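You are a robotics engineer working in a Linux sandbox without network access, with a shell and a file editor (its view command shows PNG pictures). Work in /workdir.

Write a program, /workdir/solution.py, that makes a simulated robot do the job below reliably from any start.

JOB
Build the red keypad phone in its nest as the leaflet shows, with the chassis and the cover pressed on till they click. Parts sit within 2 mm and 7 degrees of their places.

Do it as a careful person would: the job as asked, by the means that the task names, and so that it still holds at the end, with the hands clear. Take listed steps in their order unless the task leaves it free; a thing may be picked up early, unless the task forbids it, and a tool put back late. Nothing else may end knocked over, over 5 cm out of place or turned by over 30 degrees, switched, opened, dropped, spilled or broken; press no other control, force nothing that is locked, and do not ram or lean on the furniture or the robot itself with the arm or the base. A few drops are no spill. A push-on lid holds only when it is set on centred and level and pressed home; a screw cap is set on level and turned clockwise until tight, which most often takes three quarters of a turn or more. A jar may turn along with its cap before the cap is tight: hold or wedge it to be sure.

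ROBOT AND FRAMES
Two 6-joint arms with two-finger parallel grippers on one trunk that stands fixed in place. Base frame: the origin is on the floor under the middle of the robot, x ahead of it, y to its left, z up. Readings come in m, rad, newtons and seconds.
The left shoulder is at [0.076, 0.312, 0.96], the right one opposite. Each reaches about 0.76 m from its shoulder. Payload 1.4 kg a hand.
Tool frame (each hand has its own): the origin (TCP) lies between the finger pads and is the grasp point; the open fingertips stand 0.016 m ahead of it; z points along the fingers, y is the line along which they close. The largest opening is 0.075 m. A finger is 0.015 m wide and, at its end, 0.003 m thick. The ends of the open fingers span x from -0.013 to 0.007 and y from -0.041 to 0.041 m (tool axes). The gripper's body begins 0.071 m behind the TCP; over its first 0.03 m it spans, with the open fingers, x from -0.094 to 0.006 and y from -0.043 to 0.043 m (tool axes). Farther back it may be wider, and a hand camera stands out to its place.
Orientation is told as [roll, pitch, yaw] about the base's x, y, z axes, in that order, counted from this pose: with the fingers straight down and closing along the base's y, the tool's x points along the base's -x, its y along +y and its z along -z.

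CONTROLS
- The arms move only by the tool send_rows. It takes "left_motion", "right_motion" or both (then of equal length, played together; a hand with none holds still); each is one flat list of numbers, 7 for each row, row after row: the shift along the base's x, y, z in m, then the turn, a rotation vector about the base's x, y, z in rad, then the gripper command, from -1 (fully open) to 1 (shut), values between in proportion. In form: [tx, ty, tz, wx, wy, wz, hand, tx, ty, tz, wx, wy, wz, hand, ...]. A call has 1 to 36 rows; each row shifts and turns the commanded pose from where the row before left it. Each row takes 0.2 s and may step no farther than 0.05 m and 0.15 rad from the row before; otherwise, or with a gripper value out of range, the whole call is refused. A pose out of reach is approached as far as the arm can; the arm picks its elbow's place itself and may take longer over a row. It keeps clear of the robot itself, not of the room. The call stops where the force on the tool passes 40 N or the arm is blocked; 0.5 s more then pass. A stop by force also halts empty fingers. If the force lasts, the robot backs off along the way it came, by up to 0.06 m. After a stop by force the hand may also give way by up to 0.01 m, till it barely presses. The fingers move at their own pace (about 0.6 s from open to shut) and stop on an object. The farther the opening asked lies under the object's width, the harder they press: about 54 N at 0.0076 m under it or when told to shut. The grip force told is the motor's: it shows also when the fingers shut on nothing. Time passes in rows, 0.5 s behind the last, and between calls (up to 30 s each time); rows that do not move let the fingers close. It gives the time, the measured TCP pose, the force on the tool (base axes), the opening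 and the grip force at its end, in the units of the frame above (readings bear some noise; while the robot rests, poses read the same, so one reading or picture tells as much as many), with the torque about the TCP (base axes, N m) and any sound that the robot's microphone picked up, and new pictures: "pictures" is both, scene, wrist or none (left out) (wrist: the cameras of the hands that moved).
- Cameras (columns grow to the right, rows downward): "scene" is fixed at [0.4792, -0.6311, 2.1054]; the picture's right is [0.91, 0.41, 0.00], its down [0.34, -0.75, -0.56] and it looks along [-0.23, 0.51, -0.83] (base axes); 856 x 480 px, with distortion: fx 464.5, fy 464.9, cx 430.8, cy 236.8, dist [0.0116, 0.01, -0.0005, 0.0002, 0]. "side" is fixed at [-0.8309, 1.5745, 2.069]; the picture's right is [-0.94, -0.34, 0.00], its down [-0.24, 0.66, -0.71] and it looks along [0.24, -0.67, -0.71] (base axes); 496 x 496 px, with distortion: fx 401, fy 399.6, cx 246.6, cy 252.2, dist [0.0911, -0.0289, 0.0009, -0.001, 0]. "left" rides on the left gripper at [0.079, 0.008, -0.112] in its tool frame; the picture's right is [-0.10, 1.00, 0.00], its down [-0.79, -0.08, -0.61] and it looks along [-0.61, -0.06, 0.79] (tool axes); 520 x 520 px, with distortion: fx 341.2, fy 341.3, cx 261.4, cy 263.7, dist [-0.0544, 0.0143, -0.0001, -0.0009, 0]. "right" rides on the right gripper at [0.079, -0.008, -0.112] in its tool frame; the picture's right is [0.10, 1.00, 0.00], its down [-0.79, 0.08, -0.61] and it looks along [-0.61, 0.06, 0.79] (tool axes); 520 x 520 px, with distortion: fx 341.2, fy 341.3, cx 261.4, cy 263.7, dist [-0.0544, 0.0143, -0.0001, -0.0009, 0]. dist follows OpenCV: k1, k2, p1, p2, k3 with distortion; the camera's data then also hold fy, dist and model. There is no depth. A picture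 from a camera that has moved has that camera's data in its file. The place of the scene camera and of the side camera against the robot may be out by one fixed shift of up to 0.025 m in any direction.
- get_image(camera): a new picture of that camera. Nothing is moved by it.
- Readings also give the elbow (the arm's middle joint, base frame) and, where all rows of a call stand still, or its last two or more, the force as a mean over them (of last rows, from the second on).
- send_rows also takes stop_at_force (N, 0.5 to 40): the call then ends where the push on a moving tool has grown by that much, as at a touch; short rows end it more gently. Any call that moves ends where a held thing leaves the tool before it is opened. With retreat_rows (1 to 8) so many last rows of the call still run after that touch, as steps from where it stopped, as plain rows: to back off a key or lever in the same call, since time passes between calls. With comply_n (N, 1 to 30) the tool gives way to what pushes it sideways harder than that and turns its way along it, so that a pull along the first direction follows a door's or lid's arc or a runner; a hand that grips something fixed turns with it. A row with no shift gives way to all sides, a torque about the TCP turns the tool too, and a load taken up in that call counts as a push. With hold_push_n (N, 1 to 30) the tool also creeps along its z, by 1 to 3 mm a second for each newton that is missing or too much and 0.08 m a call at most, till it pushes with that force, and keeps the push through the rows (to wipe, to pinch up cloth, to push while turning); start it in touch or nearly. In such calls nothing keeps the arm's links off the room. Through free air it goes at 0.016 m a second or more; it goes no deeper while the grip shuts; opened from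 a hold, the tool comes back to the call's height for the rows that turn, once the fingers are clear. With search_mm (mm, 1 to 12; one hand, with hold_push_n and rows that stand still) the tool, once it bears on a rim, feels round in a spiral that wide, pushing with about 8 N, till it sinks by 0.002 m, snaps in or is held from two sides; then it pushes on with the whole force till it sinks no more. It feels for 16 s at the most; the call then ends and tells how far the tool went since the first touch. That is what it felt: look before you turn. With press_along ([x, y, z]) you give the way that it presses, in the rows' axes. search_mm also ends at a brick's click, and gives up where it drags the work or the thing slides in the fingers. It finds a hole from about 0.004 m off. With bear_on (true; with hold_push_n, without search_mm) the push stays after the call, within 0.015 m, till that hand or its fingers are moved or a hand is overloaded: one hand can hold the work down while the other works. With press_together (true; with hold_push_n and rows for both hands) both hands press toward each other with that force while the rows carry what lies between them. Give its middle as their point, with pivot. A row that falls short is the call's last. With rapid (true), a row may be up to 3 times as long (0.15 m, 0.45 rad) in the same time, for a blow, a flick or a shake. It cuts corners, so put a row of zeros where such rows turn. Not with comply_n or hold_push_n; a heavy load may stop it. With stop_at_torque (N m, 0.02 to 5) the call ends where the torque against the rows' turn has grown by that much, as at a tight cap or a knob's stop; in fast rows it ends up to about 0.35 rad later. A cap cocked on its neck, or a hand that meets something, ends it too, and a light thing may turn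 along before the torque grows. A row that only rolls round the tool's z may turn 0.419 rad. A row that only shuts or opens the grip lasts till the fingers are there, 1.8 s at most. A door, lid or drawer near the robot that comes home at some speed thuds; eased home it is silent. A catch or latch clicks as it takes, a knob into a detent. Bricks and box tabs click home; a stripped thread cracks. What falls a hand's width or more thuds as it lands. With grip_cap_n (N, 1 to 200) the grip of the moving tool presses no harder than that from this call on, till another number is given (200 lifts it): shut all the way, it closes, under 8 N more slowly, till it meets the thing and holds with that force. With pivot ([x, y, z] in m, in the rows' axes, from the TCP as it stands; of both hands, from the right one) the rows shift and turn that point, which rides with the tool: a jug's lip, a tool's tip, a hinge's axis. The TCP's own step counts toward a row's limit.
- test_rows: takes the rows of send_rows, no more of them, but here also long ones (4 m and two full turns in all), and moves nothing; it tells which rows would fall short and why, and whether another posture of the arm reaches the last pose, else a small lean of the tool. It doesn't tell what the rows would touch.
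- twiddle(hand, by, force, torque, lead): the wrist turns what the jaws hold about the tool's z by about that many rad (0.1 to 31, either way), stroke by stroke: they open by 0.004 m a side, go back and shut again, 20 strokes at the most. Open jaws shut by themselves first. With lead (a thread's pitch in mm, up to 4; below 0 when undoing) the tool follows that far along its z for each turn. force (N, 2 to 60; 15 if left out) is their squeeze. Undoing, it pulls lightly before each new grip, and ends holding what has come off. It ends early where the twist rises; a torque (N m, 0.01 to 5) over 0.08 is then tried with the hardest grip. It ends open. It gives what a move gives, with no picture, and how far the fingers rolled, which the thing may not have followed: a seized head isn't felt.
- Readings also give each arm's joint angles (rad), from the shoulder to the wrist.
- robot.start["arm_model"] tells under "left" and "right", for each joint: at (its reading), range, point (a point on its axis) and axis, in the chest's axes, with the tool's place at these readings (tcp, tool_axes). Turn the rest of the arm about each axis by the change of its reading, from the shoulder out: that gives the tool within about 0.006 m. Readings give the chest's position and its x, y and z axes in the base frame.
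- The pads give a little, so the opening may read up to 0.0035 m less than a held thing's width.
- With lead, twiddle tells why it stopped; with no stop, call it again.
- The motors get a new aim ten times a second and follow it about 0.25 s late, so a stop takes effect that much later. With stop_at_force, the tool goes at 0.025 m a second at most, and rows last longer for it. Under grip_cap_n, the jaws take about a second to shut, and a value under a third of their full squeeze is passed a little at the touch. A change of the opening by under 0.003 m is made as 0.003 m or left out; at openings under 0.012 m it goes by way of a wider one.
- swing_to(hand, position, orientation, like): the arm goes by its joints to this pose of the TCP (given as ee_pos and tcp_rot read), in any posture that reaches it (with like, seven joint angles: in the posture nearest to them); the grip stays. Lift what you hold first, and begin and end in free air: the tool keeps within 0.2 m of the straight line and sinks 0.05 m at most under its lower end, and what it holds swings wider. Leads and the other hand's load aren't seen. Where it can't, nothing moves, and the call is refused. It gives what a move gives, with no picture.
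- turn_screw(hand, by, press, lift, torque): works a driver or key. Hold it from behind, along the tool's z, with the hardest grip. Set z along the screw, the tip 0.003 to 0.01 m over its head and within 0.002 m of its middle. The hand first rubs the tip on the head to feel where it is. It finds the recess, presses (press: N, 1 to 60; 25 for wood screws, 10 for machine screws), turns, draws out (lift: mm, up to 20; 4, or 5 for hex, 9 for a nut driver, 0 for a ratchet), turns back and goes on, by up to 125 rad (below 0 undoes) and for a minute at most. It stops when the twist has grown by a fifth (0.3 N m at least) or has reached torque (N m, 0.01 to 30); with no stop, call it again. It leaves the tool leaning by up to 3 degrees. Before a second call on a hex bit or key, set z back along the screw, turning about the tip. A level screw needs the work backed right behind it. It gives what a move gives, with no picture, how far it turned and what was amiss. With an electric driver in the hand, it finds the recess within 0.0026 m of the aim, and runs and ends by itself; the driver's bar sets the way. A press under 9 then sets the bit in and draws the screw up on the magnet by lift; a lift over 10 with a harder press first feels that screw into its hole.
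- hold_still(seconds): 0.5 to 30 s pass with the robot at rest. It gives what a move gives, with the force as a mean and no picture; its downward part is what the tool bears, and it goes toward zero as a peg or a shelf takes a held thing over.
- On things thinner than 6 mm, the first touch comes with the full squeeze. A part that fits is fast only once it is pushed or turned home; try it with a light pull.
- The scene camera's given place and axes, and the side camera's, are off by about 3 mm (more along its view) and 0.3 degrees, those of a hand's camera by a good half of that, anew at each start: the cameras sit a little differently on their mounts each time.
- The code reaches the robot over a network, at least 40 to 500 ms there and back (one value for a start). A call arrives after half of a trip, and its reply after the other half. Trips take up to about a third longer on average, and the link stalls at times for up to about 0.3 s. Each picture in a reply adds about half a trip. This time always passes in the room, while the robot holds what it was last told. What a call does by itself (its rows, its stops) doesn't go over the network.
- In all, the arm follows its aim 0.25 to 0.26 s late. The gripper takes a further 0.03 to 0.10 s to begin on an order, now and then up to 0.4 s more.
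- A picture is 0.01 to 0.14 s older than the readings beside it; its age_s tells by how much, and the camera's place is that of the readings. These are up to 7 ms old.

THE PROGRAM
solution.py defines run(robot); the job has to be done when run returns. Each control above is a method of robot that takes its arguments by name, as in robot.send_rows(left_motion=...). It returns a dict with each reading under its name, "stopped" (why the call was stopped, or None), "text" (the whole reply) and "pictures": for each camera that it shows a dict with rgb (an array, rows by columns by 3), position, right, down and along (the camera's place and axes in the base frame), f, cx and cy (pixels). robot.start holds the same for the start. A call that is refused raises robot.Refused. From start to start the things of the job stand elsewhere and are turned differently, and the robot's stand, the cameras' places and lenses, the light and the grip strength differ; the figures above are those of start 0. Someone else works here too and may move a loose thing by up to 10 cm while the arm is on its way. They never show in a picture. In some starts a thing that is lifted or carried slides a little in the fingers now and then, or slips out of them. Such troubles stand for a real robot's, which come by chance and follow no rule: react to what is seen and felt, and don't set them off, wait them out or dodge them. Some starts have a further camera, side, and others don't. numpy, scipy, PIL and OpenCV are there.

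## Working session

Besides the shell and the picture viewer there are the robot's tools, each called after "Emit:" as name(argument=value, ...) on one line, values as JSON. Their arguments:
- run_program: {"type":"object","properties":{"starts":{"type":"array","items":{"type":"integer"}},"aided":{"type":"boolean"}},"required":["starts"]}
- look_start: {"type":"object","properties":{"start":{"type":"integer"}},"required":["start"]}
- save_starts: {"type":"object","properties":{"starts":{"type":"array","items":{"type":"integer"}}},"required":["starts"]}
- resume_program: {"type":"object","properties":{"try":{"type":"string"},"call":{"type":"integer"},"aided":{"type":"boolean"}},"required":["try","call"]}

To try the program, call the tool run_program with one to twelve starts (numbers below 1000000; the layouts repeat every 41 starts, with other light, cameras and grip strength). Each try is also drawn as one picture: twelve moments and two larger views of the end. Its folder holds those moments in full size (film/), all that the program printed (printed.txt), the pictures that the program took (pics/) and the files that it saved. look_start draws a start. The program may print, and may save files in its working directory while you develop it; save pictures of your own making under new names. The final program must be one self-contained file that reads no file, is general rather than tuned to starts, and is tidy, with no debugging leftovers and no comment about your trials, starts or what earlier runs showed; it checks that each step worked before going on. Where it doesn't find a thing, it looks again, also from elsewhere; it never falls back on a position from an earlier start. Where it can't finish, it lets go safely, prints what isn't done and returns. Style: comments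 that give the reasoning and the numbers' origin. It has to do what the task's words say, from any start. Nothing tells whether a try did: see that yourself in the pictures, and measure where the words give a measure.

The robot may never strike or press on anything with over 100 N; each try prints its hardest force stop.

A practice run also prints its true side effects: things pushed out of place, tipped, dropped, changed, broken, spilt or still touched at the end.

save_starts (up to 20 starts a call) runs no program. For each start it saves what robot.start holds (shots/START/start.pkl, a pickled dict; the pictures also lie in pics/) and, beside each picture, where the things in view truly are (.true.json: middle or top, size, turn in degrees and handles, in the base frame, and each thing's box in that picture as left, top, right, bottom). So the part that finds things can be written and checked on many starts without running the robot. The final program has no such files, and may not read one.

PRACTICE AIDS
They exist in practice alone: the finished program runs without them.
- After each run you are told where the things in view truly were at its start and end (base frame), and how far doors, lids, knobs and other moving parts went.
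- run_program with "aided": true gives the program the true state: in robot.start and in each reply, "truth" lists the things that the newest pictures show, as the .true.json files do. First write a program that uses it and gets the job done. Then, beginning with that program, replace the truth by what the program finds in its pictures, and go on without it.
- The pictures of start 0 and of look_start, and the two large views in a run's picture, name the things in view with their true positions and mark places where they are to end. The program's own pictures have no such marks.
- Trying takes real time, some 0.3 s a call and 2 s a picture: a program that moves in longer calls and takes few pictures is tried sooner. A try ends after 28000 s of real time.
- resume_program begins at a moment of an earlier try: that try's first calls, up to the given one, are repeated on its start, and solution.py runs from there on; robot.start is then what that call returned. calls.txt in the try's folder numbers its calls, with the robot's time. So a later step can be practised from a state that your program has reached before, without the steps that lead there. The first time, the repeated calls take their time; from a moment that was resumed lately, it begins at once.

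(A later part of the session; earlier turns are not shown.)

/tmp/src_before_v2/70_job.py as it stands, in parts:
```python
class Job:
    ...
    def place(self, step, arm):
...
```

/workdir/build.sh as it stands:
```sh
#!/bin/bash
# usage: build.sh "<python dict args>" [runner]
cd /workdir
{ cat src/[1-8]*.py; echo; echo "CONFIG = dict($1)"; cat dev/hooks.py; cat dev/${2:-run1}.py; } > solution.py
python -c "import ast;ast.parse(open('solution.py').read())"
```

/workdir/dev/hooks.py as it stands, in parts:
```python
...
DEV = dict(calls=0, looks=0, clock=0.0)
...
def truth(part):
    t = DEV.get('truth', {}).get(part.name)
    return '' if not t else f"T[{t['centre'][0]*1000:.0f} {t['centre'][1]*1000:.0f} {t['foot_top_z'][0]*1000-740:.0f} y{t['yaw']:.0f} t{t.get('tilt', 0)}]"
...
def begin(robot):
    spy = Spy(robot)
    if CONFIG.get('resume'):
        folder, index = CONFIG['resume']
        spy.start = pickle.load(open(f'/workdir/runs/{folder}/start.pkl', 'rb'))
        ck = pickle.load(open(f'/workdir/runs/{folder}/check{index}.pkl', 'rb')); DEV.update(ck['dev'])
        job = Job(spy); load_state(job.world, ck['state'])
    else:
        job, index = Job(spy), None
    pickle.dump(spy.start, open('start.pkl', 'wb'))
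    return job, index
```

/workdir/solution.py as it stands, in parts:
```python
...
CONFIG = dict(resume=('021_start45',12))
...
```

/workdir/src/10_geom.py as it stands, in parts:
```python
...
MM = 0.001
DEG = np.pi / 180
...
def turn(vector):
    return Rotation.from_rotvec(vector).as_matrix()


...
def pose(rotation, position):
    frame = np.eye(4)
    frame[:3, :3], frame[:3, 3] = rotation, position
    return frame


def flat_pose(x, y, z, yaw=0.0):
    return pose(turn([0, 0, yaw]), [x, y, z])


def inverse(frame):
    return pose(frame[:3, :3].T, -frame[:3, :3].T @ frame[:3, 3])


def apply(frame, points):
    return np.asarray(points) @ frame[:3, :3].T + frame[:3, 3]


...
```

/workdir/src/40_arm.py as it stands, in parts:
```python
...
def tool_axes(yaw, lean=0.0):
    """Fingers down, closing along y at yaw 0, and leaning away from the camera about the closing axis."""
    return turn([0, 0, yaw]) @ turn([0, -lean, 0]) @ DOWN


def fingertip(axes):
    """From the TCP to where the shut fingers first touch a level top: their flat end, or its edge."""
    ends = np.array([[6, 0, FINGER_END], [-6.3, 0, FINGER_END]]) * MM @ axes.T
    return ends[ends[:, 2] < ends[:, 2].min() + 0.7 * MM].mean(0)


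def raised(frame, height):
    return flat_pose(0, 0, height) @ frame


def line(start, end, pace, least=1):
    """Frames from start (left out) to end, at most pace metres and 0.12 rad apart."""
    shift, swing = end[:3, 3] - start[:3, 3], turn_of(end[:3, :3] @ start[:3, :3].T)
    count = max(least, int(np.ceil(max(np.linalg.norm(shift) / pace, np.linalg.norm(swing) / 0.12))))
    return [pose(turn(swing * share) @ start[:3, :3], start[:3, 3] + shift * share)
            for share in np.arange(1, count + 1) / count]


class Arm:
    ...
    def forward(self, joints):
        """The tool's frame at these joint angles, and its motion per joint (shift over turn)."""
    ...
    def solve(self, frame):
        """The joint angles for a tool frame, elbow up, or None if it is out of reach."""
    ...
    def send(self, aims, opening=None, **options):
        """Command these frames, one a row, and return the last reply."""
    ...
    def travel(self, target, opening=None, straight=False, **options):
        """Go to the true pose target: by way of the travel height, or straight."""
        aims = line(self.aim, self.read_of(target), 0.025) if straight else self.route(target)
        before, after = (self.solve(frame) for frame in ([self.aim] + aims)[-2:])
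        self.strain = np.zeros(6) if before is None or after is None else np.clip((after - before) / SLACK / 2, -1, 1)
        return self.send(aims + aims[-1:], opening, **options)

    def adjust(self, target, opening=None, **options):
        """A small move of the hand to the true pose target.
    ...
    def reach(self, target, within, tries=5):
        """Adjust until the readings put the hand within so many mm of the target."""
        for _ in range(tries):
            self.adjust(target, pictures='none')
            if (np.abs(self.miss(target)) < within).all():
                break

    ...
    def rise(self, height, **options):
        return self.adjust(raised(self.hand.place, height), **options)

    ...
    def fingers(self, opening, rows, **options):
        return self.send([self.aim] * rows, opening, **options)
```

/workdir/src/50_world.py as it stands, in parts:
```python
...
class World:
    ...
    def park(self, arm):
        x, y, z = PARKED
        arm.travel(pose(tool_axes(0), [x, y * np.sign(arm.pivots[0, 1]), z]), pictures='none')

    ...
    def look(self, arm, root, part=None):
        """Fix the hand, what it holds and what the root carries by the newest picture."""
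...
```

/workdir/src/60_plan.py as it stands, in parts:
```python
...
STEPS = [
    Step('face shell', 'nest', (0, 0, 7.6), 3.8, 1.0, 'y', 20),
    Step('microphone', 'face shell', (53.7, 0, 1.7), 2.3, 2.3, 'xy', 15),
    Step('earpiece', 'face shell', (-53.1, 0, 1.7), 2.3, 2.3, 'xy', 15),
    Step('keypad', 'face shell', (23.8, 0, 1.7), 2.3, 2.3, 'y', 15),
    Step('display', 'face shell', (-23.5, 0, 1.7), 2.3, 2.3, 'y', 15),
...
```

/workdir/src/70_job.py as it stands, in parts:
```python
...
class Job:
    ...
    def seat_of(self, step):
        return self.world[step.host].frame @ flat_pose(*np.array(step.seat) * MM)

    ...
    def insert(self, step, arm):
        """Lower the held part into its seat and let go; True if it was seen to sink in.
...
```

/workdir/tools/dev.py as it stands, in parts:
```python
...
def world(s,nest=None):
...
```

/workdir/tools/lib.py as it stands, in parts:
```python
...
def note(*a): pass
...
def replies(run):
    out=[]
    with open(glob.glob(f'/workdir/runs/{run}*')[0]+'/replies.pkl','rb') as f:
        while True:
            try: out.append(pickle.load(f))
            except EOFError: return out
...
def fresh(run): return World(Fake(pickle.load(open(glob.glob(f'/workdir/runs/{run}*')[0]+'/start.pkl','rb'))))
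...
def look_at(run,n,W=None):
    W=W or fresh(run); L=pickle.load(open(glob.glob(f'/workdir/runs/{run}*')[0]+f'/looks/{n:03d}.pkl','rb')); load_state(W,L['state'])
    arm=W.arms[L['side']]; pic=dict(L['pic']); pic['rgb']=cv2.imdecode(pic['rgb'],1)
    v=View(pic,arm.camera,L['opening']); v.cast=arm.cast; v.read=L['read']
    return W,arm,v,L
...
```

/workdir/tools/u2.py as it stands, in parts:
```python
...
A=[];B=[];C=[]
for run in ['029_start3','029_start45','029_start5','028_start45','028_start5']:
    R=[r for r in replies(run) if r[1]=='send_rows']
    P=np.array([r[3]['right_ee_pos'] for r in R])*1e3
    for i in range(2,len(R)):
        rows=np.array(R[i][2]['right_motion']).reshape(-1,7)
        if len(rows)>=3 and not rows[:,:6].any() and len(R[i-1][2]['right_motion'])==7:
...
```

View /workdir/view/p.png

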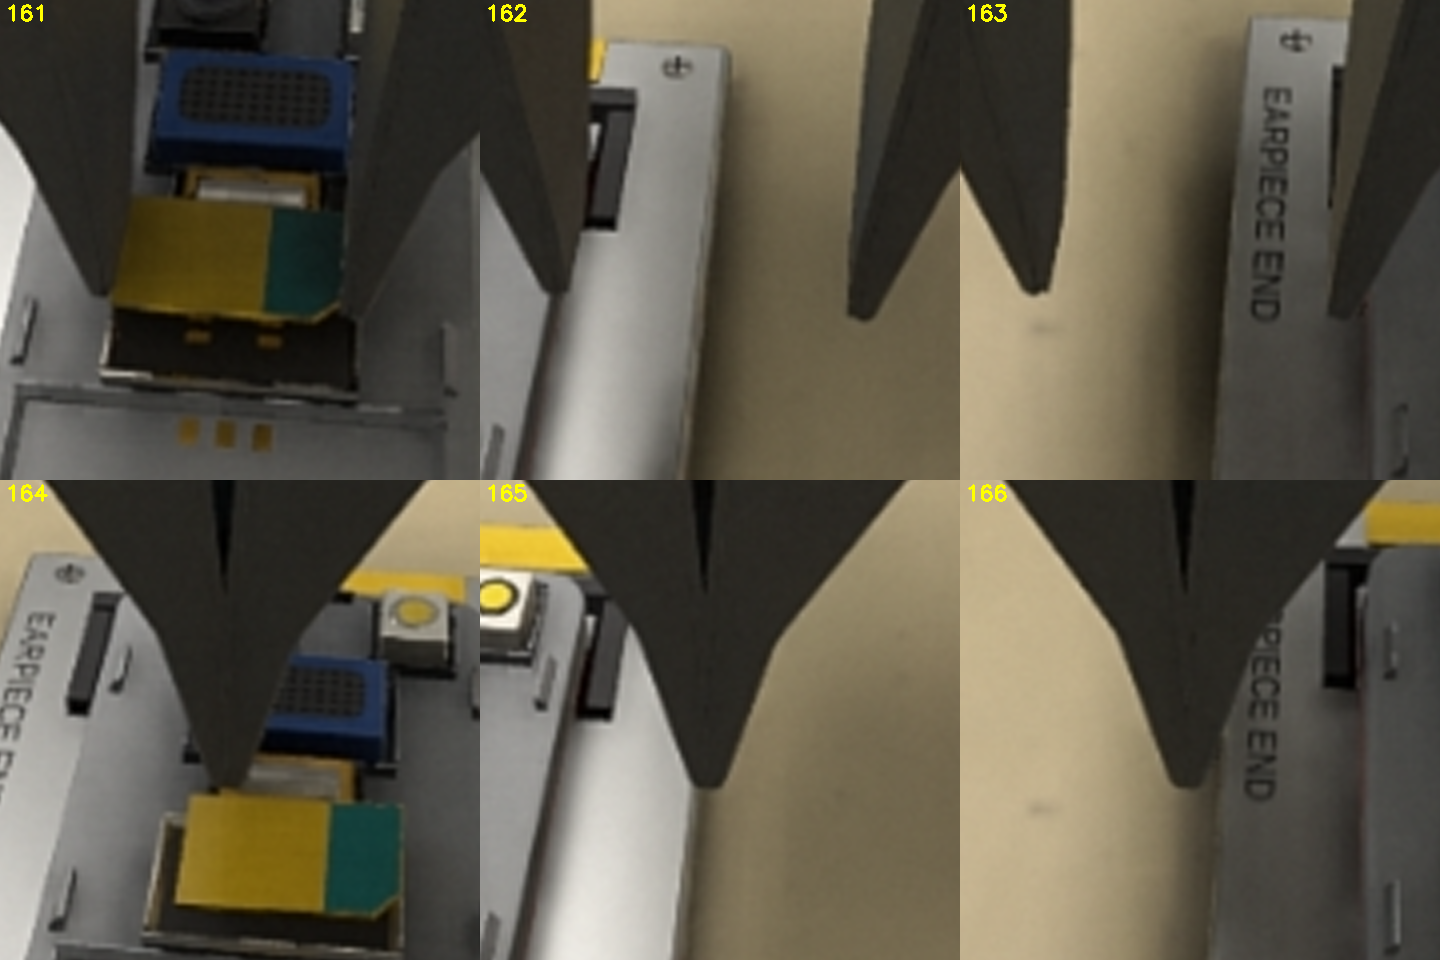

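```bash
cd /workdir && for i in 2 3 4 5 6; do echo "--- exp$i"; cat dev/exp$i.py; done; ls -t tools/*.py | head -30 | tr '\n' ' '; for d in runs/01[1-9]* runs/02[0-6]*; do echo -n "$d $(wc -l < $d/calls.txt); "; done
```

```text
--- exp2
def run(robot):
    job, index = begin(robot); W = job.world; r = job.robot
    L = W.arms['left']
    h = pose(tool_axes(-np.pi / 2, 0), [0.42, 0.15, 0.83]); L.travel(h, pictures='none')
    P = lambda o: (np.array(o['left_ee_pos']) - h[:3, 3]) / MM
    def reading(f): return [float(x) for x in Rotation.from_matrix(f[:3, :3] @ DOWN).as_euler('xyz')]
    def swing(d): return P(r.swing_to(hand='left', position=[float(x) for x in h[:3, 3] + np.array(d) * MM], orientation=reading(h)))
    def show(name, a): print(name, f"{DEV['clock']:.0f}"); print(np.array(a).T, flush=True)
    show('swing same', [swing((0, 0, 0)) for k in range(10)])
    show('swing y', [swing((0, y * 0.5, 0)) for y in list(range(12)) + list(range(12, 0, -1))])
    show('swing z', [swing((0, 0, z)) for z in (5, 0) * 6])
    swing((0, 0, 0))
    show('turns', [P(r.send_rows(left_motion=[0, 0, 0, 0, 0, 0.001, -1, 0, 0, 0, 0, 0, -0.001, -1] * 2)) for k in range(8)])
    try:
        show('pivot y', [P(r.send_rows(left_motion=[0, 0, 0, 0.001 * s, 0, 0, -1], pivot=[0, 0, 0.5])) for s in [1] * 12 + [-1] * 12])
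    except Exception as e: print(e)
    show('rows y', [P(r.send_rows(left_motion=[0, 0.0005 * s, 0, 0, 0, 0, -1])) for s in [1] * 12 + [-1] * 12])
    show('comply y', [P(r.send_rows(left_motion=[0, 0.0005 * s, 0, 0, 0, 0, -1], comply_n=30)) for s in [1] * 12 + [-1] * 12])
--- exp3
def run(robot):
    job, index = begin(robot); W = job.world; r = job.robot; rng = np.random.default_rng(0); LOG = []
    def reading(f): return [float(x) for x in Rotation.from_matrix(f[:3, :3] @ DOWN).as_euler('xyz')]
    def swing(a, f, tag, like=True):
        kw = dict(like=[float(x) for x in a.reply[a.side + '_joint angles']]) if like else {}
        o = r.swing_to(hand=a.side, position=[float(x) for x in f[:3, 3]], orientation=reading(f), **kw); a.note(o); a.aim = f
        LOG.append(dict(side=a.side, tag=tag, c=a.solve(f), q=a.solve(a.read), J=a.forward(a.solve(a.read))[1], qr=np.array(o[a.side + '_joint angles'])[JOINTS], t=o['clock'], read=a.read, aim=f))
        return a.read[:3, 3] / MM
    for side, h in (('left', pose(tool_axes(-np.pi / 2, 0), [0.42, 0.15, 0.83])), ('right', pose(tool_axes(0, 20 * DEG), [0.55, -0.28, 0.83]))):
        a = W.arms[side]; a.travel(h, pictures='none'); c0 = a.solve(h)
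        if side == 'left':
            p = np.array([swing(a, flat_pose(0, y * MM, 0) @ h, 'y') for y in 3 + np.arange(16) * 0.25]); print((p - p[0]).T)
        d = np.zeros(6)
        for k in range(90):
            d = 0.6 * d + rng.normal(size=6) * np.array([5, 10, 8, 8, 6, 6]) * 1e-3 * (1 if k % 3 else 0.4)
            swing(a, a.forward(c0 + d)[0], 'rand')
        W.park(a)
    pickle.dump(LOG, open('log.pkl', 'wb'))
--- exp4
def run(robot):
    job, index = begin(robot)
    world = job.world; nest = world['nest']
    for side in ('right', 'left'):
        arm = world.arms[side]; world.make_way(arm); world.attend(arm, nest)
        for yaw, lean, x, h in [(0, 0, -35, 22), (0, 0, 30, 22), (80, 0, 20, 22), (80, -15, -35, 25), (-80, 0, -20, 22), (-80, -15, 30, 25), (0, -20, -20, 25), (0, 25, -20, 22), (45, 0, -30, 50), (-45, 0, 0, 50)]:
            target = pose(tool_axes(yaw * DEG, lean * DEG), apply(nest.frame, np.array([x, 0, 25 + h]) * MM))
            if arm.room(target, 0.4) < 0.05: note('skip', yaw, lean); continue
            arm.travel(target, FULL_OPENING); e = world.look(arm, nest); note('view', side, yaw, lean, e and e.agreement())
    arm = world.arms['left']
    for x, y, yaw, lean in [(0.245, 0.265, -20, 0), (0.245, 0.265, -20, -10), (0.245, 0.265, -20, -20), (0.26, 0.265, -20, 0), (0.2, 0.1, 0, 0), (0.2, 0.1, 90, 0), (0.2, 0.1, -90, 0), (0.9, 0.1, 0, 0)]:
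        end = pose(tool_axes(yaw * DEG, lean * DEG), [x, y, 0.765])
        rows = np.r_[end[:3, 3] - arm.aim[:3, 3], turn_of(end[:3, :3] @ arm.aim[:3, :3].T), -1].tolist()
        r = job.robot.test_rows(left_motion=rows); note('test', x, y, yaw, lean, list(r), repr(r['text']))
--- exp5
def tr(name):
    t = DEV.get('truth', {}).get(name); return t and [t['centre'], t['tilt'], t['foot_top_z']]
def run(robot):
    job, index = begin(robot); world = job.world; nest = world['nest']; step = STEPS[12]._replace(seat=(-2.7, 0, 10.2)); part = world[step.part]; arm = world.arms['right']
    def look(w):
        job.see(arm, nest, part); note(w, 'part', job.miss_of(step), 'hand', step_between(job.seat_of(step), arm.hand.place @ pose(np.eye(3), tip))[:3] / MM, 'lag', (arm.aim - arm.read)[:3, 3] / MM, job.shown, tr(step.part))
        return job.miss_of(step)
    axes = arm.hand.place[:3, :3]; tip = np.array([0, 0, FINGER_END * MM])
    touch = pose(axes, apply(job.seat_of(step), [-1.0 * MM, 1.0 * MM, 2.5 * MM]) - axes @ tip)
    part.put(raised(part.place, -1 * MM), (1, 1, 0.3, 5, 5, 3), part.host)
    arm.adjust(raised(touch, 0.012), pictures='none')
    arm.relax(6, 0, grip_cap_n=20); look('shut')
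    arm.reach(raised(touch, 0.003), (1, 1, 1)); look('hover')
    arm.adjust(raised(touch, -0.003)); look('touch')
    for k in range(8):
        under = apply(inverse(part.host.frame), apply(arm.hand.place, tip))
        x, y = part.place[:2, 3]
        part.put(flat_pose(x, y, under[2] - 0.8 * MM, yaw_of(part.place)), (1, 1, 0.2, 2, 2, 3), part.host)
        miss = look('est')
        if miss[2] < 0.6: break
        goal = arm.hand.place.copy(); goal[:3, 3] += (job.seat_of(step) - part.frame)[:3, 3] * [1, 1, 0]
        before = arm.hand.place
        arm.adjust(raised(goal, -0.5 * MM))
        part.put(inverse(part.host.frame) @ flat_pose(*(arm.hand.place - before)[:3, 3]) @ part.frame, (1.5, 1.5, 0.5, 3, 3, 3), part.host)
        look('drag')
    arm.adjust(raised(arm.hand.place, 0.012)); look('risen')
    arm.relax(3, 0.03); look('open')
--- exp6
def photos(job, root, spots, side, base=25):
    world = job.world; arm = world.arms[side]; world.make_way(arm); world.attend(arm, root)
    for yaw, lean, x, y, h in spots:
        target = pose(tool_axes(yaw * DEG, lean * DEG), apply(root.frame, np.array([x, y, base + h]) * MM))
        if arm.room(target, 0.4) < 0.05: note('skip', yaw, lean); continue
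        arm.travel(target, FULL_OPENING); e = world.look(arm, root); note('view', side, yaw, lean, e and e.agreement())
def run(robot):
    job, index = begin(robot)
    world = job.world; nest = world['nest']
    S = [(0, 0, -35, 0, 22), (0, 0, 30, 0, 22), (80, 0, 20, 0, 22), (80, -15, -35, 0, 25), (-80, 0, -20, 0, 22), (-80, -15, 30, 0, 25), (0, -20, -20, 0, 25), (0, 25, 20, 0, 22), (45, 0, -30, 0, 40), (-45, 0, 0, 0, 40)]
    photos(job, nest, S, 'left')
    job.assemble(STEPS[5])
    photos(job, nest, S[:8], 'left')
    photos(job, world['left mat'], [(0, 0, 0, -100, 40), (0, 0, 0, -20, 40), (0, 0, 0, 60, 40), (60, 0, 0, 60, 40), (-60, 0, 0, 60, 40), (60, 0, 0, -60, 40)], 'left')
    photos(job, world['right mat'], [(y, l, x, 120, 18) for x in (-50, 35) for y, l in ((0, 0), (70, 0), (-70, 0), (0, -20), (0, 25))], 'right')
tools/u2.py tools/u1.py tools/t3.py tools/t2.py tools/t1.py tools/lib.py tools/r4.py tools/r5.py tools/r3.py tools/d3.py tools/m3.py tools/m2.py tools/m1.py tools/v1.py tools/k7.py tools/k6.py tools/k5.py tools/k4.py tools/k3.py tools/k2.py tools/k1.py tools/r2.py tools/refine.py tools/agree.py tools/e2.py tools/crops.py tools/e1.py tools/looks.py tools/d2.py tools/c8.py runs/011_start4 ; runs/012_start4 61; runs/013_start5 38; runs/014_start3 34; runs/015_start4 171; runs/016_start45 52; runs/017_start45 254; runs/017_start7 731; runs/018_start4 191; runs/018_start5 170; runs/019_start4 128; runs/020_start4 200; runs/021_start45 458; runs/021_start46 102; runs/021_start7 171; runs/022_start45 442; runs/023_start45 403; runs/024_start45 393; runs/025_start45 407; runs/026_start45 162; bash: runs/011_start4/calls.txt: No such file or directory
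```

```bash
cd /workdir && cat > tools/u3.py <<'EOF'
import lib; from lib import *
out=[]
for run,first,last in [('029_start45',5,60),('029_start5',5,58),('029_start3',5,52),('030',149,161)]:
    W,arm,v,L=look_at(run,first); aim=arm.aim; read=arm.read
    end=pickle.load(open(glob.glob(f'/workdir/runs/{run}*')[0]+f'/looks/{last:03d}.pkl','rb'))['calls']
    q=arm.solve(read); c=arm.solve(aim); op=arm.opening
    for n,name,kw,o in replies(run):
        if L['calls']<n<=end and name=='send_rows':
            rows=np.array(kw['right_motion']).reshape(-1,7)
            for r in rows: aim=pose(turn(r[3:6])@aim[:3,:3],aim[:3,3]+r[:3])
            arm.note(o); q2=arm.solve(arm.read); c2=arm.solve(aim)
            out.append(dict(run=run,n=n,q=q,c=c,q2=q2,c2=c2,rows=len(rows),J=arm.forward(q2)[1],dop=arm.opening-op,zero=not rows[:,:6].any()))
            q,c,op=q2,c2,arm.opening
pickle.dump(out,open('/workdir/tools/u3.pkl','wb'))
D=[d for d in out if d['rows']==1 and not d['zero']]
print(len(D))
im=np.full((800,1500,3),255,np.uint8)
for j in range(6):
    ox,oy=250+500*(j%3),200+400*(j//3)
    cv2.line(im,(ox-240,oy),(ox+240,oy),(200,200,200)); cv2.line(im,(ox,oy-190),(ox,oy+190),(200,200,200))
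    for k in (-10,10): cv2.line(im,(ox+k*12,oy-5),(ox+k*12,oy+5),(0,0,0)); cv2.line(im,(ox-5,oy+k*12),(ox+5,oy+k*12),(0,0,0))
    for d in D:
        x=(d['c2']-d['q'])[j]*1e3; y=(d['q2']-d['q'])[j]*1e3; before=(d['c']-d['q'])[j]*1e3
        col=(0,0,255) if before>2.5 else (255,0,0) if before<-2.5 else (0,160,0)
        cv2.circle(im,(int(ox+x*12),int(oy-y*12)),2,col,-1)
    cv2.putText(im,str(j),(ox-240,oy-170),0,.7,(0,0,0),2)
cv2.imwrite('/workdir/view/p.png',im); print(D[-1]['J'][:3])
EOF
python tools/u3.py
```

```text
386
[[-0.33 -0.11 -0.21 -0.16  0.12 -0.04]
 [ 0.32 -0.13 -0.24 -0.18 -0.11  0.  ]
 [ 0.   -0.44 -0.22  0.02  0.03 -0.  ]]
```

View /workdir/view/p.png

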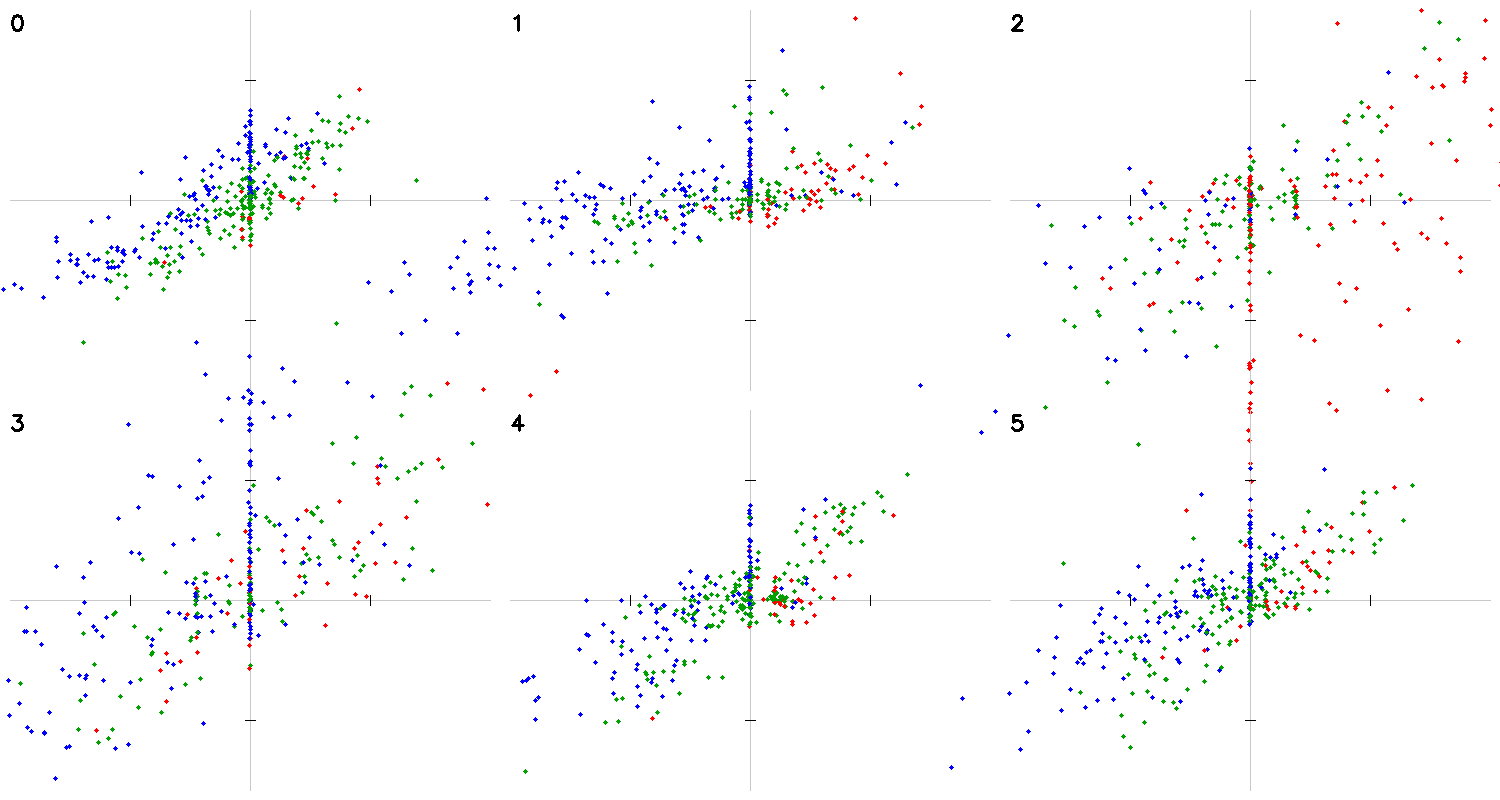

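```bash
cd /workdir && cat > dev/exp9.py <<'EOF'
def run(robot):
    job, index = begin(robot); W = job.world
    for side, yaw in (('right', 90), ('left', -90)):
        a = W.arms[side]; h = pose(tool_axes(yaw * DEG, 5 * DEG), [0.384, 0.012, 0.80])
        a.travel(h, 0.025, pictures='none'); a.reach(h, (1, 1, 1), 3)
        for name, gain, wig in (('g.15', 0.15, 0), ('g.4', 0.4, 0), ('g.8', 0.8, 0), ('peck', 0.25, 1), ('wiggle', 0.25, 2)):
            E = []
            for k in range(40):
                off = (h - a.read)[:3, 3] * gain
                if np.abs(off).max() < 0.1 * MM: off[2] += 0.1 * MM
                aim = flat_pose(*off) @ a.aim
                aims = [aim]
                if wig == 1: aims = [flat_pose(0.004, 0.004, 0.005) @ aim, aim]
                if wig == 2: aims = [flat_pose(*np.array([0.004, 0.004, 0.004]) * s) @ aim for s in (1, -0.7, 0.4, 0)]
                a.send(aims, pictures='none'); E.append((a.read - h)[:3, 3] / MM)
            E = np.array(E)[4:]
            p0 = a.read[:3, 3]; a.fingers(0.031, 3, pictures='none'); d = (a.read[:3, 3] - p0) / MM; a.fingers(0.025, 3, pictures='none')
            print(side, name, 'mean', E.mean(0), 'sd %.2f %.2f %.2f' % tuple(E.std(0)), 'step %.2f %.2f %.2f' % tuple(np.diff(E, axis=0).std(0)), 'hit %d %d of %d' % ((np.abs(E[:, :2]).max(1) < 0.3).sum(), (np.abs(E[:, :2]).max(1) < 0.45).sum(), len(E)), 'open', d, flush=True)
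        W.park(a)
EOF
./build.sh "" exp9
```

```text
(no output)
```

Emit:
run_program(starts=[45,5])

```text
start 45: the program crashed; ended at 78 s after 89 calls; force stops 0; side effects: none; picture: runs/031_start45/film.png
truly, at the start (base frame, m): face shell middle [0.263, 0.246, 0.755], turned -92.0 degrees; earpiece middle [0.494, 0.28, 0.752], turned -92.0 degrees; display middle [0.428, 0.283, 0.752], turned -92.0 degrees; keypad middle [0.425, 0.199, 0.752], turned -92.0 degrees; microphone middle [0.491, 0.196, 0.752], turned -92.0 degrees; main board middle [0.349, 0.243, 0.751], turned -92.0 degrees; camera middle [0.441, -0.149, 0.753], turned -88.0 degrees; torch lamp middle [0.443, -0.193, 0.753], turned -88.0 degrees; loudspeaker middle [0.378, -0.276, 0.753], turned -88.0 degrees; vibration motor middle [0.445, -0.237, 0.753], turned -88.0 degrees; small battery middle [0.373, -0.162, 0.753], turned -88.0 degrees; aerial middle [0.376, -0.224, 0.753], turned -88.0 degrees; test card middle [0.446, -0.281, 0.75], turned -88.0 degrees; chassis middle [0.239, 0.016, 0.746], turned 28.0 degrees; battery cover middle [0.516, 0.047, 0.744], turned -91.0 degrees; blue parts mat middle [0.324, -0.22, 0.745], turned -88.0 degrees
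truly, at the end (base frame, m): face shell middle [0.263, 0.246, 0.755], turned -92.0 degrees; earpiece middle [0.494, 0.28, 0.752], turned -92.0 degrees; display middle [0.428, 0.283, 0.752], turned -92.0 degrees; keypad middle [0.425, 0.199, 0.752], turned -92.0 degrees; microphone middle [0.491, 0.196, 0.752], turned -92.0 degrees; main board middle [0.349, 0.243, 0.751], turned -92.0 degrees; camera middle [0.441, -0.149, 0.753], turned -88.0 degrees; torch lamp middle [0.443, -0.193, 0.753], turned -88.0 degrees; vibration motor middle [0.445, -0.237, 0.753], turned -88.0 degrees; small battery middle [0.373, -0.162, 0.753], turned -88.0 degrees; aerial middle [0.376, -0.224, 0.753], turned -88.0 degrees; chassis middle [0.239, 0.016, 0.746], turned 28.0 degrees; battery cover middle [0.516, 0.047, 0.744], turned -91.0 degrees; blue parts mat middle [0.324, -0.22, 0.745], turned -88.0 degrees; blue parts mat middle [0.371, 0.242, 0.745], turned -92.0 degrees; keypad phone leaflet middle [0.712, 0.061, 0.873], turned -95.0 degrees
right g.15 mean [  3.1 -82.6  70.2] sd 0.05 0.18 0.03 step 0.02 0.04 0.03 hit 0 0 of 36 open [ 0.3 -0.1 -0.4]
right g.4 mean [  3.4 -82.4  69.2] sd 0.08 0.08 0.23 step 0.03 0.06 0.09 hit 0 0 of 36 open [-0.1  0.1  0.1]
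Traceback (most recent call last):
  File "solution.py", line 1703, in run
    a.send(aims, pictures='none'); E.append((a.read - h)[:3, 3] / MM)
    ~~~~~~^^^^^^^^^^^^^^^^^^^^^^^
  File "solution.py", line 817, in send
    reply = self.robot.send_rows(**{**rows, 'pictures': 'wrist' if first + 36 >= len(aims) else 'none', **options})
  File "solution.py", line 1648, in call
    o = f(**kw); DEV['calls'] += 1; DEV['clock'] = o.get('clock') or DEV['clock']
Refused: row 1 steps farther than a row can; nothing moved

start 5: the program ran to its end; ended at 555 s after 430 calls; force stops 0; side effects: none; picture: runs/031_start5/film.png
truly, at the start (base frame, m): face shell middle [0.245, 0.265, 0.755], turned -110.0 degrees; earpiece middle [0.475, 0.224, 0.752], turned -110.0 degrees; display middle [0.413, 0.247, 0.752], turned -110.0 degrees; keypad middle [0.384, 0.168, 0.752], turned -110.0 degrees; microphone middle [0.446, 0.145, 0.752], turned -110.0 degrees; main board middle [0.325, 0.235, 0.751], turned -110.0 degrees; camera middle [0.484, -0.142, 0.753], turned -90.0 degrees; torch lamp middle [0.484, -0.186, 0.753], turned -90.0 degrees; loudspeaker middle [0.416, -0.266, 0.753], turned -90.0 degrees; vibration motor middle [0.484, -0.23, 0.753], turned -90.0 degrees; small battery middle [0.416, -0.152, 0.753], turned -90.0 degrees; aerial middle [0.416, -0.214, 0.753], turned -90.0 degrees; test card middle [0.484, -0.274, 0.75], turned -90.0 degrees; chassis middle [0.254, -0.054, 0.746], turned 22.0 degrees; battery cover middle [0.457, -0.353, 0.744], turned 160.0 degrees; blue parts mat middle [0.346, 0.227, 0.745], turned -110.0 degrees
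truly, at the end (base frame, m): face shell middle [0.245, 0.265, 0.755], turned -110.0 degrees; earpiece middle [0.475, 0.224, 0.752], turned -110.0 degrees; display middle [0.413, 0.247, 0.752], turned -110.0 degrees; keypad middle [0.384, 0.168, 0.752], turned -110.0 degrees; microphone middle [0.446, 0.145, 0.752], turned -110.0 degrees; main board middle [0.325, 0.235, 0.751], turned -110.0 degrees; camera middle [0.484, -0.142, 0.753], turned -90.0 degrees; torch lamp middle [0.484, -0.186, 0.753], turned -90.0 degrees; loudspeaker middle [0.416, -0.266, 0.753], turned -90.0 degrees; vibration motor middle [0.484, -0.23, 0.753], turned -90.0 degrees; small battery middle [0.416, -0.152, 0.753], turned -90.0 degrees; aerial middle [0.416, -0.214, 0.753], turned -90.0 degrees; test card middle [0.484, -0.274, 0.75], turned -90.0 degrees; chassis middle [0.254, -0.054, 0.746], turned 22.0 degrees; battery cover middle [0.457, -0.353, 0.744], turned 160.0 degrees; thumb nut middle [0.269, 0.444, 0.747], turned -90.0 degrees
right g.15 mean [ 17.0 -28.4  20.0] sd 0.11 0.23 0.07 step 0.03 0.06 0.02 hit 0 0 of 36 open [-0.7 -0.6  0.1]
right g.4 mean [ 16.8 -28.1  19.8] sd 0.06 0.04 0.07 step 0.02 0.03 0.02 hit 0 0 of 36 open [0.1 0.0 0.0]
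right g.8 mean [ 16.6 -28.3  19.4] sd 0.14 0.14 0.11 step 0.04 0.04 0.03 hit 0 0 of 36 open [-0.1  0.0  0.0]
right peck mean [ 16.2 -28.6  18.8] sd 0.09 0.05 0.20 step 0.02 0.02 0.06 hit 0 0 of 36 open [-0.3  0.2  0.2]
right wiggle mean [ 16.4 -28.4  18.9] sd 0.06 0.17 0.05 step 0.04 0.07 0.03 hit 0 0 of 36 open [0.0 0.1 0.0]
left g.15 mean [ 0.0 -0.1  0.5] sd 0.46 0.69 1.06 step 0.37 0.58 0.47 hit 0 6 of 36 open [ 0.2  0.3 -0.1]
left g.4 mean [-0.0  0.0  0.1] sd 0.64 0.43 0.57 step 0.58 0.44 0.57 hit 8 14 of 36 open [-0.1  0.0 -0.2]
left g.8 mean [ 0.0 -0.0  0.0] sd 0.67 0.66 0.81 step 0.80 0.87 0.96 hit 3 13 of 36 open [ 0.3 -0.1  0.3]
left peck mean [ 0.1 -0.1  0.2] sd 0.81 0.73 0.82 step 0.64 0.66 0.65 hit 5 8 of 36 open [-0.3  0.1 -0.8]
left wiggle mean [-0.1  0.0  0.1] sd 0.65 0.52 0.67 step 0.76 0.57 0.68 hit 3 9 of 36 open [0.3 0.1 0.3]
```

```bash
cd /workdir && head -c 900 runs/031_start45/log.txt; echo; head -c 900 runs/031_start5/log.txt; python - <<'EOF'
import sys; sys.path.insert(0,'/workdir/tools')
from lib import *
for r in replies('031_start45')[:3]: print(r[0], r[3]['right_ee_pos'], r[3]['right_tcp_rot'], r[3]['right_joint angles'])
W=fresh('031_start45'); a=W.arms['right']; print(a.limits.T); print(a.solve(pose(tool_axes(90 * DEG, 5 * DEG), [0.384, 0.012, 0.80])))
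for r in replies('030')[40:41]: print(r[0], r[3]['right_ee_pos'], r[3]['right_tcp_rot'], r[3]['right_joint angles'])
EOF
```

```text
[1|0|3]    reply: right hand out of reach, approached as far as the arm can: row 11 (row 11: the arm would meet the other arm; short by 0.017 m and 0.105 rad)
[2|0|4]    reply: right hand out of reach, approached as far as the arm can: row 1 (row 1: the arm would meet the other arm; short by 0.005 m and 0.017 rad)
[3|0|4]    reply: right hand out of reach, approached as far as the arm can: row 1 (row 1: the arm would meet the other arm; short by 0.005 m and 0.017 rad)
[4|0|5]    reply: right hand out of reach, approached as far as the arm can: row 1 (row 1: the arm would meet the other arm; short by 0.007 m and 0.017 rad)
[5|0|6]    reply: right hand out of reach, approached as far as the arm can: row 1 (row 1: the arm would meet the other arm; short by 0.015 m and 0.0 rad)
[6|0|7]    reply: right hand out of reach, approached as far as the arm can: row 1 (row 1: the arm would meet the o
[1|0|4]    reply: right hand out of reach, approached as far as the arm can: row 17 (row 17: the arm would meet the other arm; short by 0.037 m and 0.087 rad)
[2|0|5]    reply: right hand out of reach, approached as far as the arm can: row 1 (row 1: the arm would meet the other arm; short by 0.006 m and 0.017 rad)
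[3|0|6]    reply: right hand out of reach, approached as far as the arm can: row 1 (row 1: the arm would meet the other arm; short by 0.007 m and 0.017 rad)
[4|0|8]    reply: right hand out of reach, approached as far as the arm can: row 1 (row 1: the arm would meet the other arm; short by 0.007 m and 0.017 rad)
[5|0|9]    reply: right hand out of reach, approached as far as the arm can: row 1 (row 1: the arm would meet the other arm; short by 0.006 m and 0.0 rad)
[6|0|10]    reply: right hand out of reach, approached as far as the arm can: row 1 (row 1: the arm would meet the 1 [0.3872, -0.0716, 0.8701] [0.023, -0.051, 0.968] [0.63, 0.672, 0.0, 1.356, 1.073, 1.532, -0.339]
2 [0.3872, -0.0714, 0.8701] [0.023, -0.052, 0.969] [0.63, 0.672, 0.0, 1.356, 1.073, 1.532, -0.339]
3 [0.3872, -0.0714, 0.8702] [0.023, -0.052, 0.969] [0.63, 0.672, 0.0, 1.356, 1.073, 1.532, -0.339]
[[-2.58 -1.54  0.03 -1.54  0.03 -2.06]
 [ 3.02  2.06  3.05  1.54  3.11  2.06]]
[ 0.81  0.9   1.24  0.94  1.51 -0.76]
378 [0.3816, 0.0256, 0.7861] [-0.039, -0.035, 1.559] [0.855, 0.977, 0.0, 1.157, 0.956, 1.576, -0.702]
```

```bash
cd /workdir && python - <<'EOF'
def sub(f,a,b,n=1):
    s=open(f).read(); assert s.count(a)>=1,(f,a); open(f,'w').write(s.replace(a,b) if n==0 else s.replace(a,b,n))
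sub('dev/hooks.py',"""        ck = pickle.load(open(f'/workdir/runs/{folder}/check{index}.pkl', 'rb')); DEV.update(ck['dev'])
""","""        if CONFIG.get('look'):
            ck = pickle.load(open(f"/workdir/runs/{folder}/looks/{CONFIG['look']:03d}.pkl", 'rb')); DEV.update(calls=ck['calls'], looks=CONFIG['look'], truth=ck['truth'] or {})
        else:
            ck = pickle.load(open(f'/workdir/runs/{folder}/check{index}.pkl', 'rb')); DEV.update(ck['dev'])
""")
sub('dev/hooks.py',"""            o = f(**kw); DEV['calls'] += 1;""","""            s.n = getattr(s, 'n', 0) + 1 if 'n' in vars(s) else 1
            if s.n > CONFIG.get('most', 1200): raise RuntimeError('call budget')
            o = f(**kw); DEV['calls'] += 1;""")
sub('dev/hooks.py',"s.n = getattr(s, 'n', 0) + 1 if 'n' in vars(s) else 1","s.n = vars(s).get('n', 0) + 1")
EOF
cat > dev/exp10.py <<'EOF'
def run(robot):
    job, index = begin(robot); world = job.world; nest = world['nest']; step = STEPS[12]; part = world[step.part]; arm = world.arms['right']
    seat = job.seat_of(step)
    def tip(): return apply(inverse(seat), arm.hand.place[:3, 3] + fingertip(arm.hand.place[:3, :3])) / MM
    def show(w):
        arm.fingers(None, 1); world.look(arm, nest); note(w, 'tip', tip(), 'lag', (arm.aim - arm.read)[:3, 3] @ seat[:3, :3] / MM, truth(part))
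    try:
        for lean, deep in ((15, 4), (-15, 4), (0, 8)):
            axes = seat[:3, :3] @ tool_axes(np.pi, lean * DEG)
            point = apply(seat, [0, 0, 0.0015])
            spot = pose(axes, point - fingertip(axes))
            arm.travel(raised(spot, 0.014), straight=True, pictures='none'); arm.fingers(0, 6, grip_cap_n=20); show('shut')
            arm.reach(raised(spot, 0.003), (1, 1, 1)); show('hover')
            arm.adjust(raised(spot, -0.002), pictures='none'); show('touch')
            arm.send([raised(arm.aim, -deep * MM)], pictures='none'); show('press')
            for k in range(5):
                arm.send([flat_pose(*seat[:3, :3] @ [0.002, -0.0007, 0]) @ arm.aim], pictures='none'); show('drag')
            arm.rise(0.018); show('risen')
            if DEV['truth'][step.part]['tilt'] < 2: break
    except Exception: traceback.print_exc()
EOF
python -c "
import pickle;print(pickle.load(open('runs/030_start45/looks/163.pkl','rb'))['calls'])"; ./build.sh "resume=('030_start45',12), look=163" exp10
```

```text
531
```

Emit:
resume_program(try="030_start45", call=531, aided=true)

```text
start 45: the program ran to its end; ended at 967 s after 74 calls; force stops 0; side effects: none; picture: runs/032_start45/film.png
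truly, at the start (base frame, m): face shell middle [0.263, 0.246, 0.755], turned -92.0 degrees; earpiece middle [0.494, 0.28, 0.752], turned -92.0 degrees; display middle [0.428, 0.283, 0.752], turned -92.0 degrees; keypad middle [0.425, 0.199, 0.752], turned -92.0 degrees; microphone middle [0.491, 0.196, 0.752], turned -92.0 degrees; main board middle [0.349, 0.243, 0.751], turned -92.0 degrees; camera middle [0.441, -0.149, 0.753], turned -88.0 degrees; torch lamp middle [0.443, -0.193, 0.753], turned -88.0 degrees; loudspeaker middle [0.378, -0.276, 0.753], turned -88.0 degrees; vibration motor middle [0.445, -0.237, 0.753], turned -88.0 degrees; small battery middle [0.373, -0.162, 0.753], turned -88.0 degrees; aerial middle [0.376, -0.224, 0.753], turned -88.0 degrees; test card middle [0.446, -0.281, 0.75], turned -88.0 degrees; chassis middle [0.239, 0.016, 0.746], turned 28.0 degrees; battery cover middle [0.516, 0.047, 0.744], turned -91.0 degrees; blue parts mat middle [0.324, -0.22, 0.745], turned -88.0 degrees
truly, at the end (base frame, m): face shell middle [0.384, 0.01, 0.753], turned -90.0 degrees; torch lamp middle [0.4, 0.06, 0.762], turned -91.0 degrees; loudspeaker middle [0.384, 0.043, 0.762], turned -91.0 degrees; vibration motor middle [0.385, 0.028, 0.762], turned -91.0 degrees; small battery middle [0.373, -0.162, 0.753], turned -88.0 degrees; aerial middle [0.384, -0.043, 0.762], turned -91.0 degrees; test card middle [0.385, 0.015, 0.763], turned -92.0 degrees; chassis middle [0.384, 0.01, 0.758], turned -91.0 degrees; battery cover middle [0.516, 0.047, 0.744], turned -91.0 degrees; thumb nut middle [0.269, 0.444, 0.747], turned -90.0 degrees; stop sleeve middle [0.339, 0.454, 0.752], turned -90.0 degrees; thumb nut middle [0.269, 0.502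, 0.747], turned -90.0 degrees; stop sleeve middle [0.339, 0.506, 0.752], turned -90.0 degrees; blue parts mat middle [0.324, -0.22, 0.745], turned -88.0 degrees; blue parts mat middle [0.371, 0.242, 0.745], turned -92.0 degrees; thumb nut middle [0.269, 0.56, 0.747], turned -90.0 degrees
```

```bash
cd /workdir && cat runs/032*/log.txt | sed -E 's/ +/ /g'
```

```text
[534|164|860] shut tip [ 1.0 -4.0 12.7] lag [-0.4 3.3 2.2] T[385 15 22 y-91 t7]
[539|165|866] hover tip [ 1.4 -0.2 3.8] lag [2.8 1.1 3.3] T[385 15 22 y-91 t7]
[541|166|869] touch tip [0.1 1.2 1.9] lag [ 2.2 -0.4 -3.8] T[385 15 22 y-91 t7]
[543|167|872] press tip [0.0 1.3 1.8] lag [ 2.4 -0.2 -7.5] T[385 15 22 y-91 t7]
[545|168|876] drag tip [-0.0 1.4 1.8] lag [ 4.0 -1.4 -7.5] T[385 16 22 y-91 t7]
[547|169|879] drag tip [-0.0 1.4 1.7] lag [ 5.6 -2.4 -7.4] T[385 16 22 y-91 t7]
[549|170|882] drag tip [0.0 1.5 1.8] lag [ 7.3 -3.0 -7.5] T[385 15 22 y-91 t7]
[551|171|885] drag tip [0.1 1.5 1.8] lag [ 8.7 -3.9 -7.6] T[385 15 22 y-91 t7]
[553|172|888] drag tip [0.2 1.5 1.8] lag [10.5 -4.4 -7.7] T[385 15 22 y-91 t7]
[555|173|892] risen tip [ 6.4 -3.1 14.6] lag [0.4 1.9 4.7] T[385 15 22 y-91 t7]
[558|174|898] shut tip [-7.2 10.3 13.6] lag [ 8.1 -6.2 2.4] T[385 15 22 y-91 t7]
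[564|175|907] hover tip [-0.9 0.2 5.9] lag [ 1.5 1.2 -0.8] T[385 15 22 y-91 t7]
[566|176|910] touch tip [-0.1 -0.2 2.0] lag [ 2.0 1.7 -4.8] T[385 15 22 y-91 t7]
[568|177|913] press tip [-0.1 -0.2 1.8] lag [ 2.2 1.8 -8.5] T[385 15 22 y-91 t7]
[570|178|916] drag tip [-0.1 -0.2 1.8] lag [ 3.8 1.0 -8.5] T[385 15 22 y-91 t7]
[572|179|918] drag tip [-0.1 -0.2 1.9] lag [ 5.5 0.7 -8.6] T[385 15 22 y-91 t7]
[574|180|921] drag tip [-0.0 -0.3 1.9] lag [ 7.3 0.1 -8.7] T[385 15 22 y-91 t7]
[576|181|924] drag tip [ 0.1 -0.3 1.9] lag [ 9.0 -0.8 -8.6] T[385 15 22 y-91 t7]
[578|182|927] drag tip [ 0.7 -0.3 2.0] lag [10.5 -1.3 -8.7] T[385 15 22 y-91 t7]
[580|183|931] risen tip [ 4.9 -2.8 15.0] lag [1.8 2.1 3.9] T[385 15 22 y-91 t7]
[583|184|936] shut tip [ 0.2 -2.6 11.0] lag [1.3 2.0 3.4] T[385 15 22 y-91 t7]
[589|185|943] hover tip [1.4 0.5 3.0] lag [1.2 1.2 0.7] T[384 15 22 y-92 t6]
[591|186|946] touch tip [-0.1 1.6 2.4] lag [-0.0 -0.3 -3.1] T[385 15 22 y-92 t6]
[593|187|949] press tip [-0.2 1.6 2.3] lag [ 0.3 -0.1 -10.4] T[385 15 22 y-92 t6]
[595|188|952] drag tip [-0.3 1.6 2.2] lag [ 2.4 -1.0 -10.3] T[385 15 22 y-92 t6]
[597|189|954] drag tip [-0.3 1.6 2.2] lag [ 4.2 -2.1 -10.3] T[385 15 22 y-92 t6]
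[599|190|957] drag tip [-0.2 1.6 2.2] lag [ 5.6 -2.8 -10.5] T[385 15 22 y-92 t6]
[601|191|960] drag tip [-0.2 1.6 2.1] lag [ 6.9 -3.7 -10.4] T[385 15 22 y-92 t6]
[603|192|963] drag tip [-0.1 1.6 2.1] lag [ 8.6 -4.4 -10.4] T[385 15 22 y-92 t6]
[605|193|967] risen tip [ 6.8 -3.8 11.9] lag [0.6 1.5 4.7] T[385 15 22 y-92 t6]
```

```bash
cd /workdir && cat > dev/exp10.py <<'EOF'
def run(robot):
    job, index = begin(robot); world = job.world; nest = world['nest']; step = STEPS[12]; part = world[step.part]; arm = world.arms['right']
    seat = job.seat_of(step)
    def tip(): return apply(inverse(seat), arm.hand.place[:3, 3] + fingertip(arm.hand.place[:3, :3])) / MM
    def show(w):
        world.look(arm, nest); note(w, 'tip', tip(), 'lag', (arm.aim - arm.read)[:3, 3] @ seat[:3, :3] / MM, 'F', np.array(arm.reply['right_force']) @ seat[:3, :3], truth(part))
    try:
        for lean, x in ((15, -1), (-15, -1)):
            axes = seat[:3, :3] @ tool_axes(np.pi, lean * DEG)
            point = apply(seat, [x * MM, 0, 0.0015])
            spot = pose(axes, point - fingertip(axes))
            arm.travel(raised(spot, 0.014), straight=True, pictures='none'); arm.fingers(0, 6, grip_cap_n=20); show('shut')
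            arm.reach(raised(spot, 0.003), (1, 1, 1))
            arm.adjust(raised(spot, -0.002)); show('touch')
            t0 = tip()
            for k in range(12):
                arm.send([flat_pose(*seat[:3, :3] @ [0.002, -0.0007, 0]) @ arm.aim] * 2); show('drag')
                if tip()[0] - t0[0] > 4: break
            arm.rise(0.018); show('risen')
            if DEV['truth'][step.part]['tilt'] < 2: break
    except Exception: traceback.print_exc()
EOF
./build.sh "resume=('030_start45',12), look=163" exp10
```

```text
(no output)
```

Emit:
resume_program(try="030_start45", call=531, aided=true)

```text
start 45: the program ran to its end; ended at 887 s after 13 calls; force stops 0; side effects: none; picture: runs/033_start45/film.png
truly, at the start (base frame, m): face shell middle [0.263, 0.246, 0.755], turned -92.0 degrees; earpiece middle [0.494, 0.28, 0.752], turned -92.0 degrees; display middle [0.428, 0.283, 0.752], turned -92.0 degrees; keypad middle [0.425, 0.199, 0.752], turned -92.0 degrees; microphone middle [0.491, 0.196, 0.752], turned -92.0 degrees; main board middle [0.349, 0.243, 0.751], turned -92.0 degrees; camera middle [0.441, -0.149, 0.753], turned -88.0 degrees; torch lamp middle [0.443, -0.193, 0.753], turned -88.0 degrees; loudspeaker middle [0.378, -0.276, 0.753], turned -88.0 degrees; vibration motor middle [0.445, -0.237, 0.753], turned -88.0 degrees; small battery middle [0.373, -0.162, 0.753], turned -88.0 degrees; aerial middle [0.376, -0.224, 0.753], turned -88.0 degrees; test card middle [0.446, -0.281, 0.75], turned -88.0 degrees; chassis middle [0.239, 0.016, 0.746], turned 28.0 degrees; battery cover middle [0.516, 0.047, 0.744], turned -91.0 degrees; blue parts mat middle [0.324, -0.22, 0.745], turned -88.0 degrees
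truly, at the end (base frame, m): face shell middle [0.384, 0.01, 0.753], turned -90.0 degrees; vibration motor middle [0.384, 0.028, 0.762], turned -91.0 degrees; small battery middle [0.373, -0.162, 0.753], turned -88.0 degrees; aerial middle [0.383, -0.044, 0.762], turned -91.0 degrees; test card middle [0.384, 0.014, 0.763], turned -92.0 degrees; chassis middle [0.384, 0.01, 0.758], turned -91.0 degrees; battery cover middle [0.516, 0.047, 0.744], turned -91.0 degrees; thumb nut middle [0.269, 0.444, 0.747], turned -90.0 degrees; stop sleeve middle [0.339, 0.454, 0.752], turned -90.0 degrees; thumb nut middle [0.269, 0.502, 0.747], turned -90.0 degrees; stop sleeve middle [0.339, 0.506, 0.752], turned -90.0 degrees; blue parts mat middle [0.371, 0.242, 0.745], turned -92.0 degrees; blue parts mat middle [0.324, -0.22, 0.745], turned -88.0 degrees; thumb nut middle [0.269, 0.56, 0.747], turned -90.0 degrees; stop sleeve middle [0.339, 0.558, 0.752], turned -90.0 degrees; thumb nut middle [0.269, 0.618, 0.747], turned -90.0 degrees
Traceback (most recent call last):
  File "solution.py", line 1706, in run
    arm.reach(raised(spot, 0.003), (1, 1, 1))
    ~~~~~~~~~^^^^^^^^^^^^^^^^^^^^^^^^^^^^^^^^
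  File "solution.py", line 907, in reach
    self.adjust(target, pictures='none')
    ~~~~~~~~~~~^^^^^^^^^^^^^^^^^^^^^^^^^
  File "solution.py", line 887, in adjust
    raise Trouble('it is out of reach')
<run_path>.Trouble: it is out of reach
```

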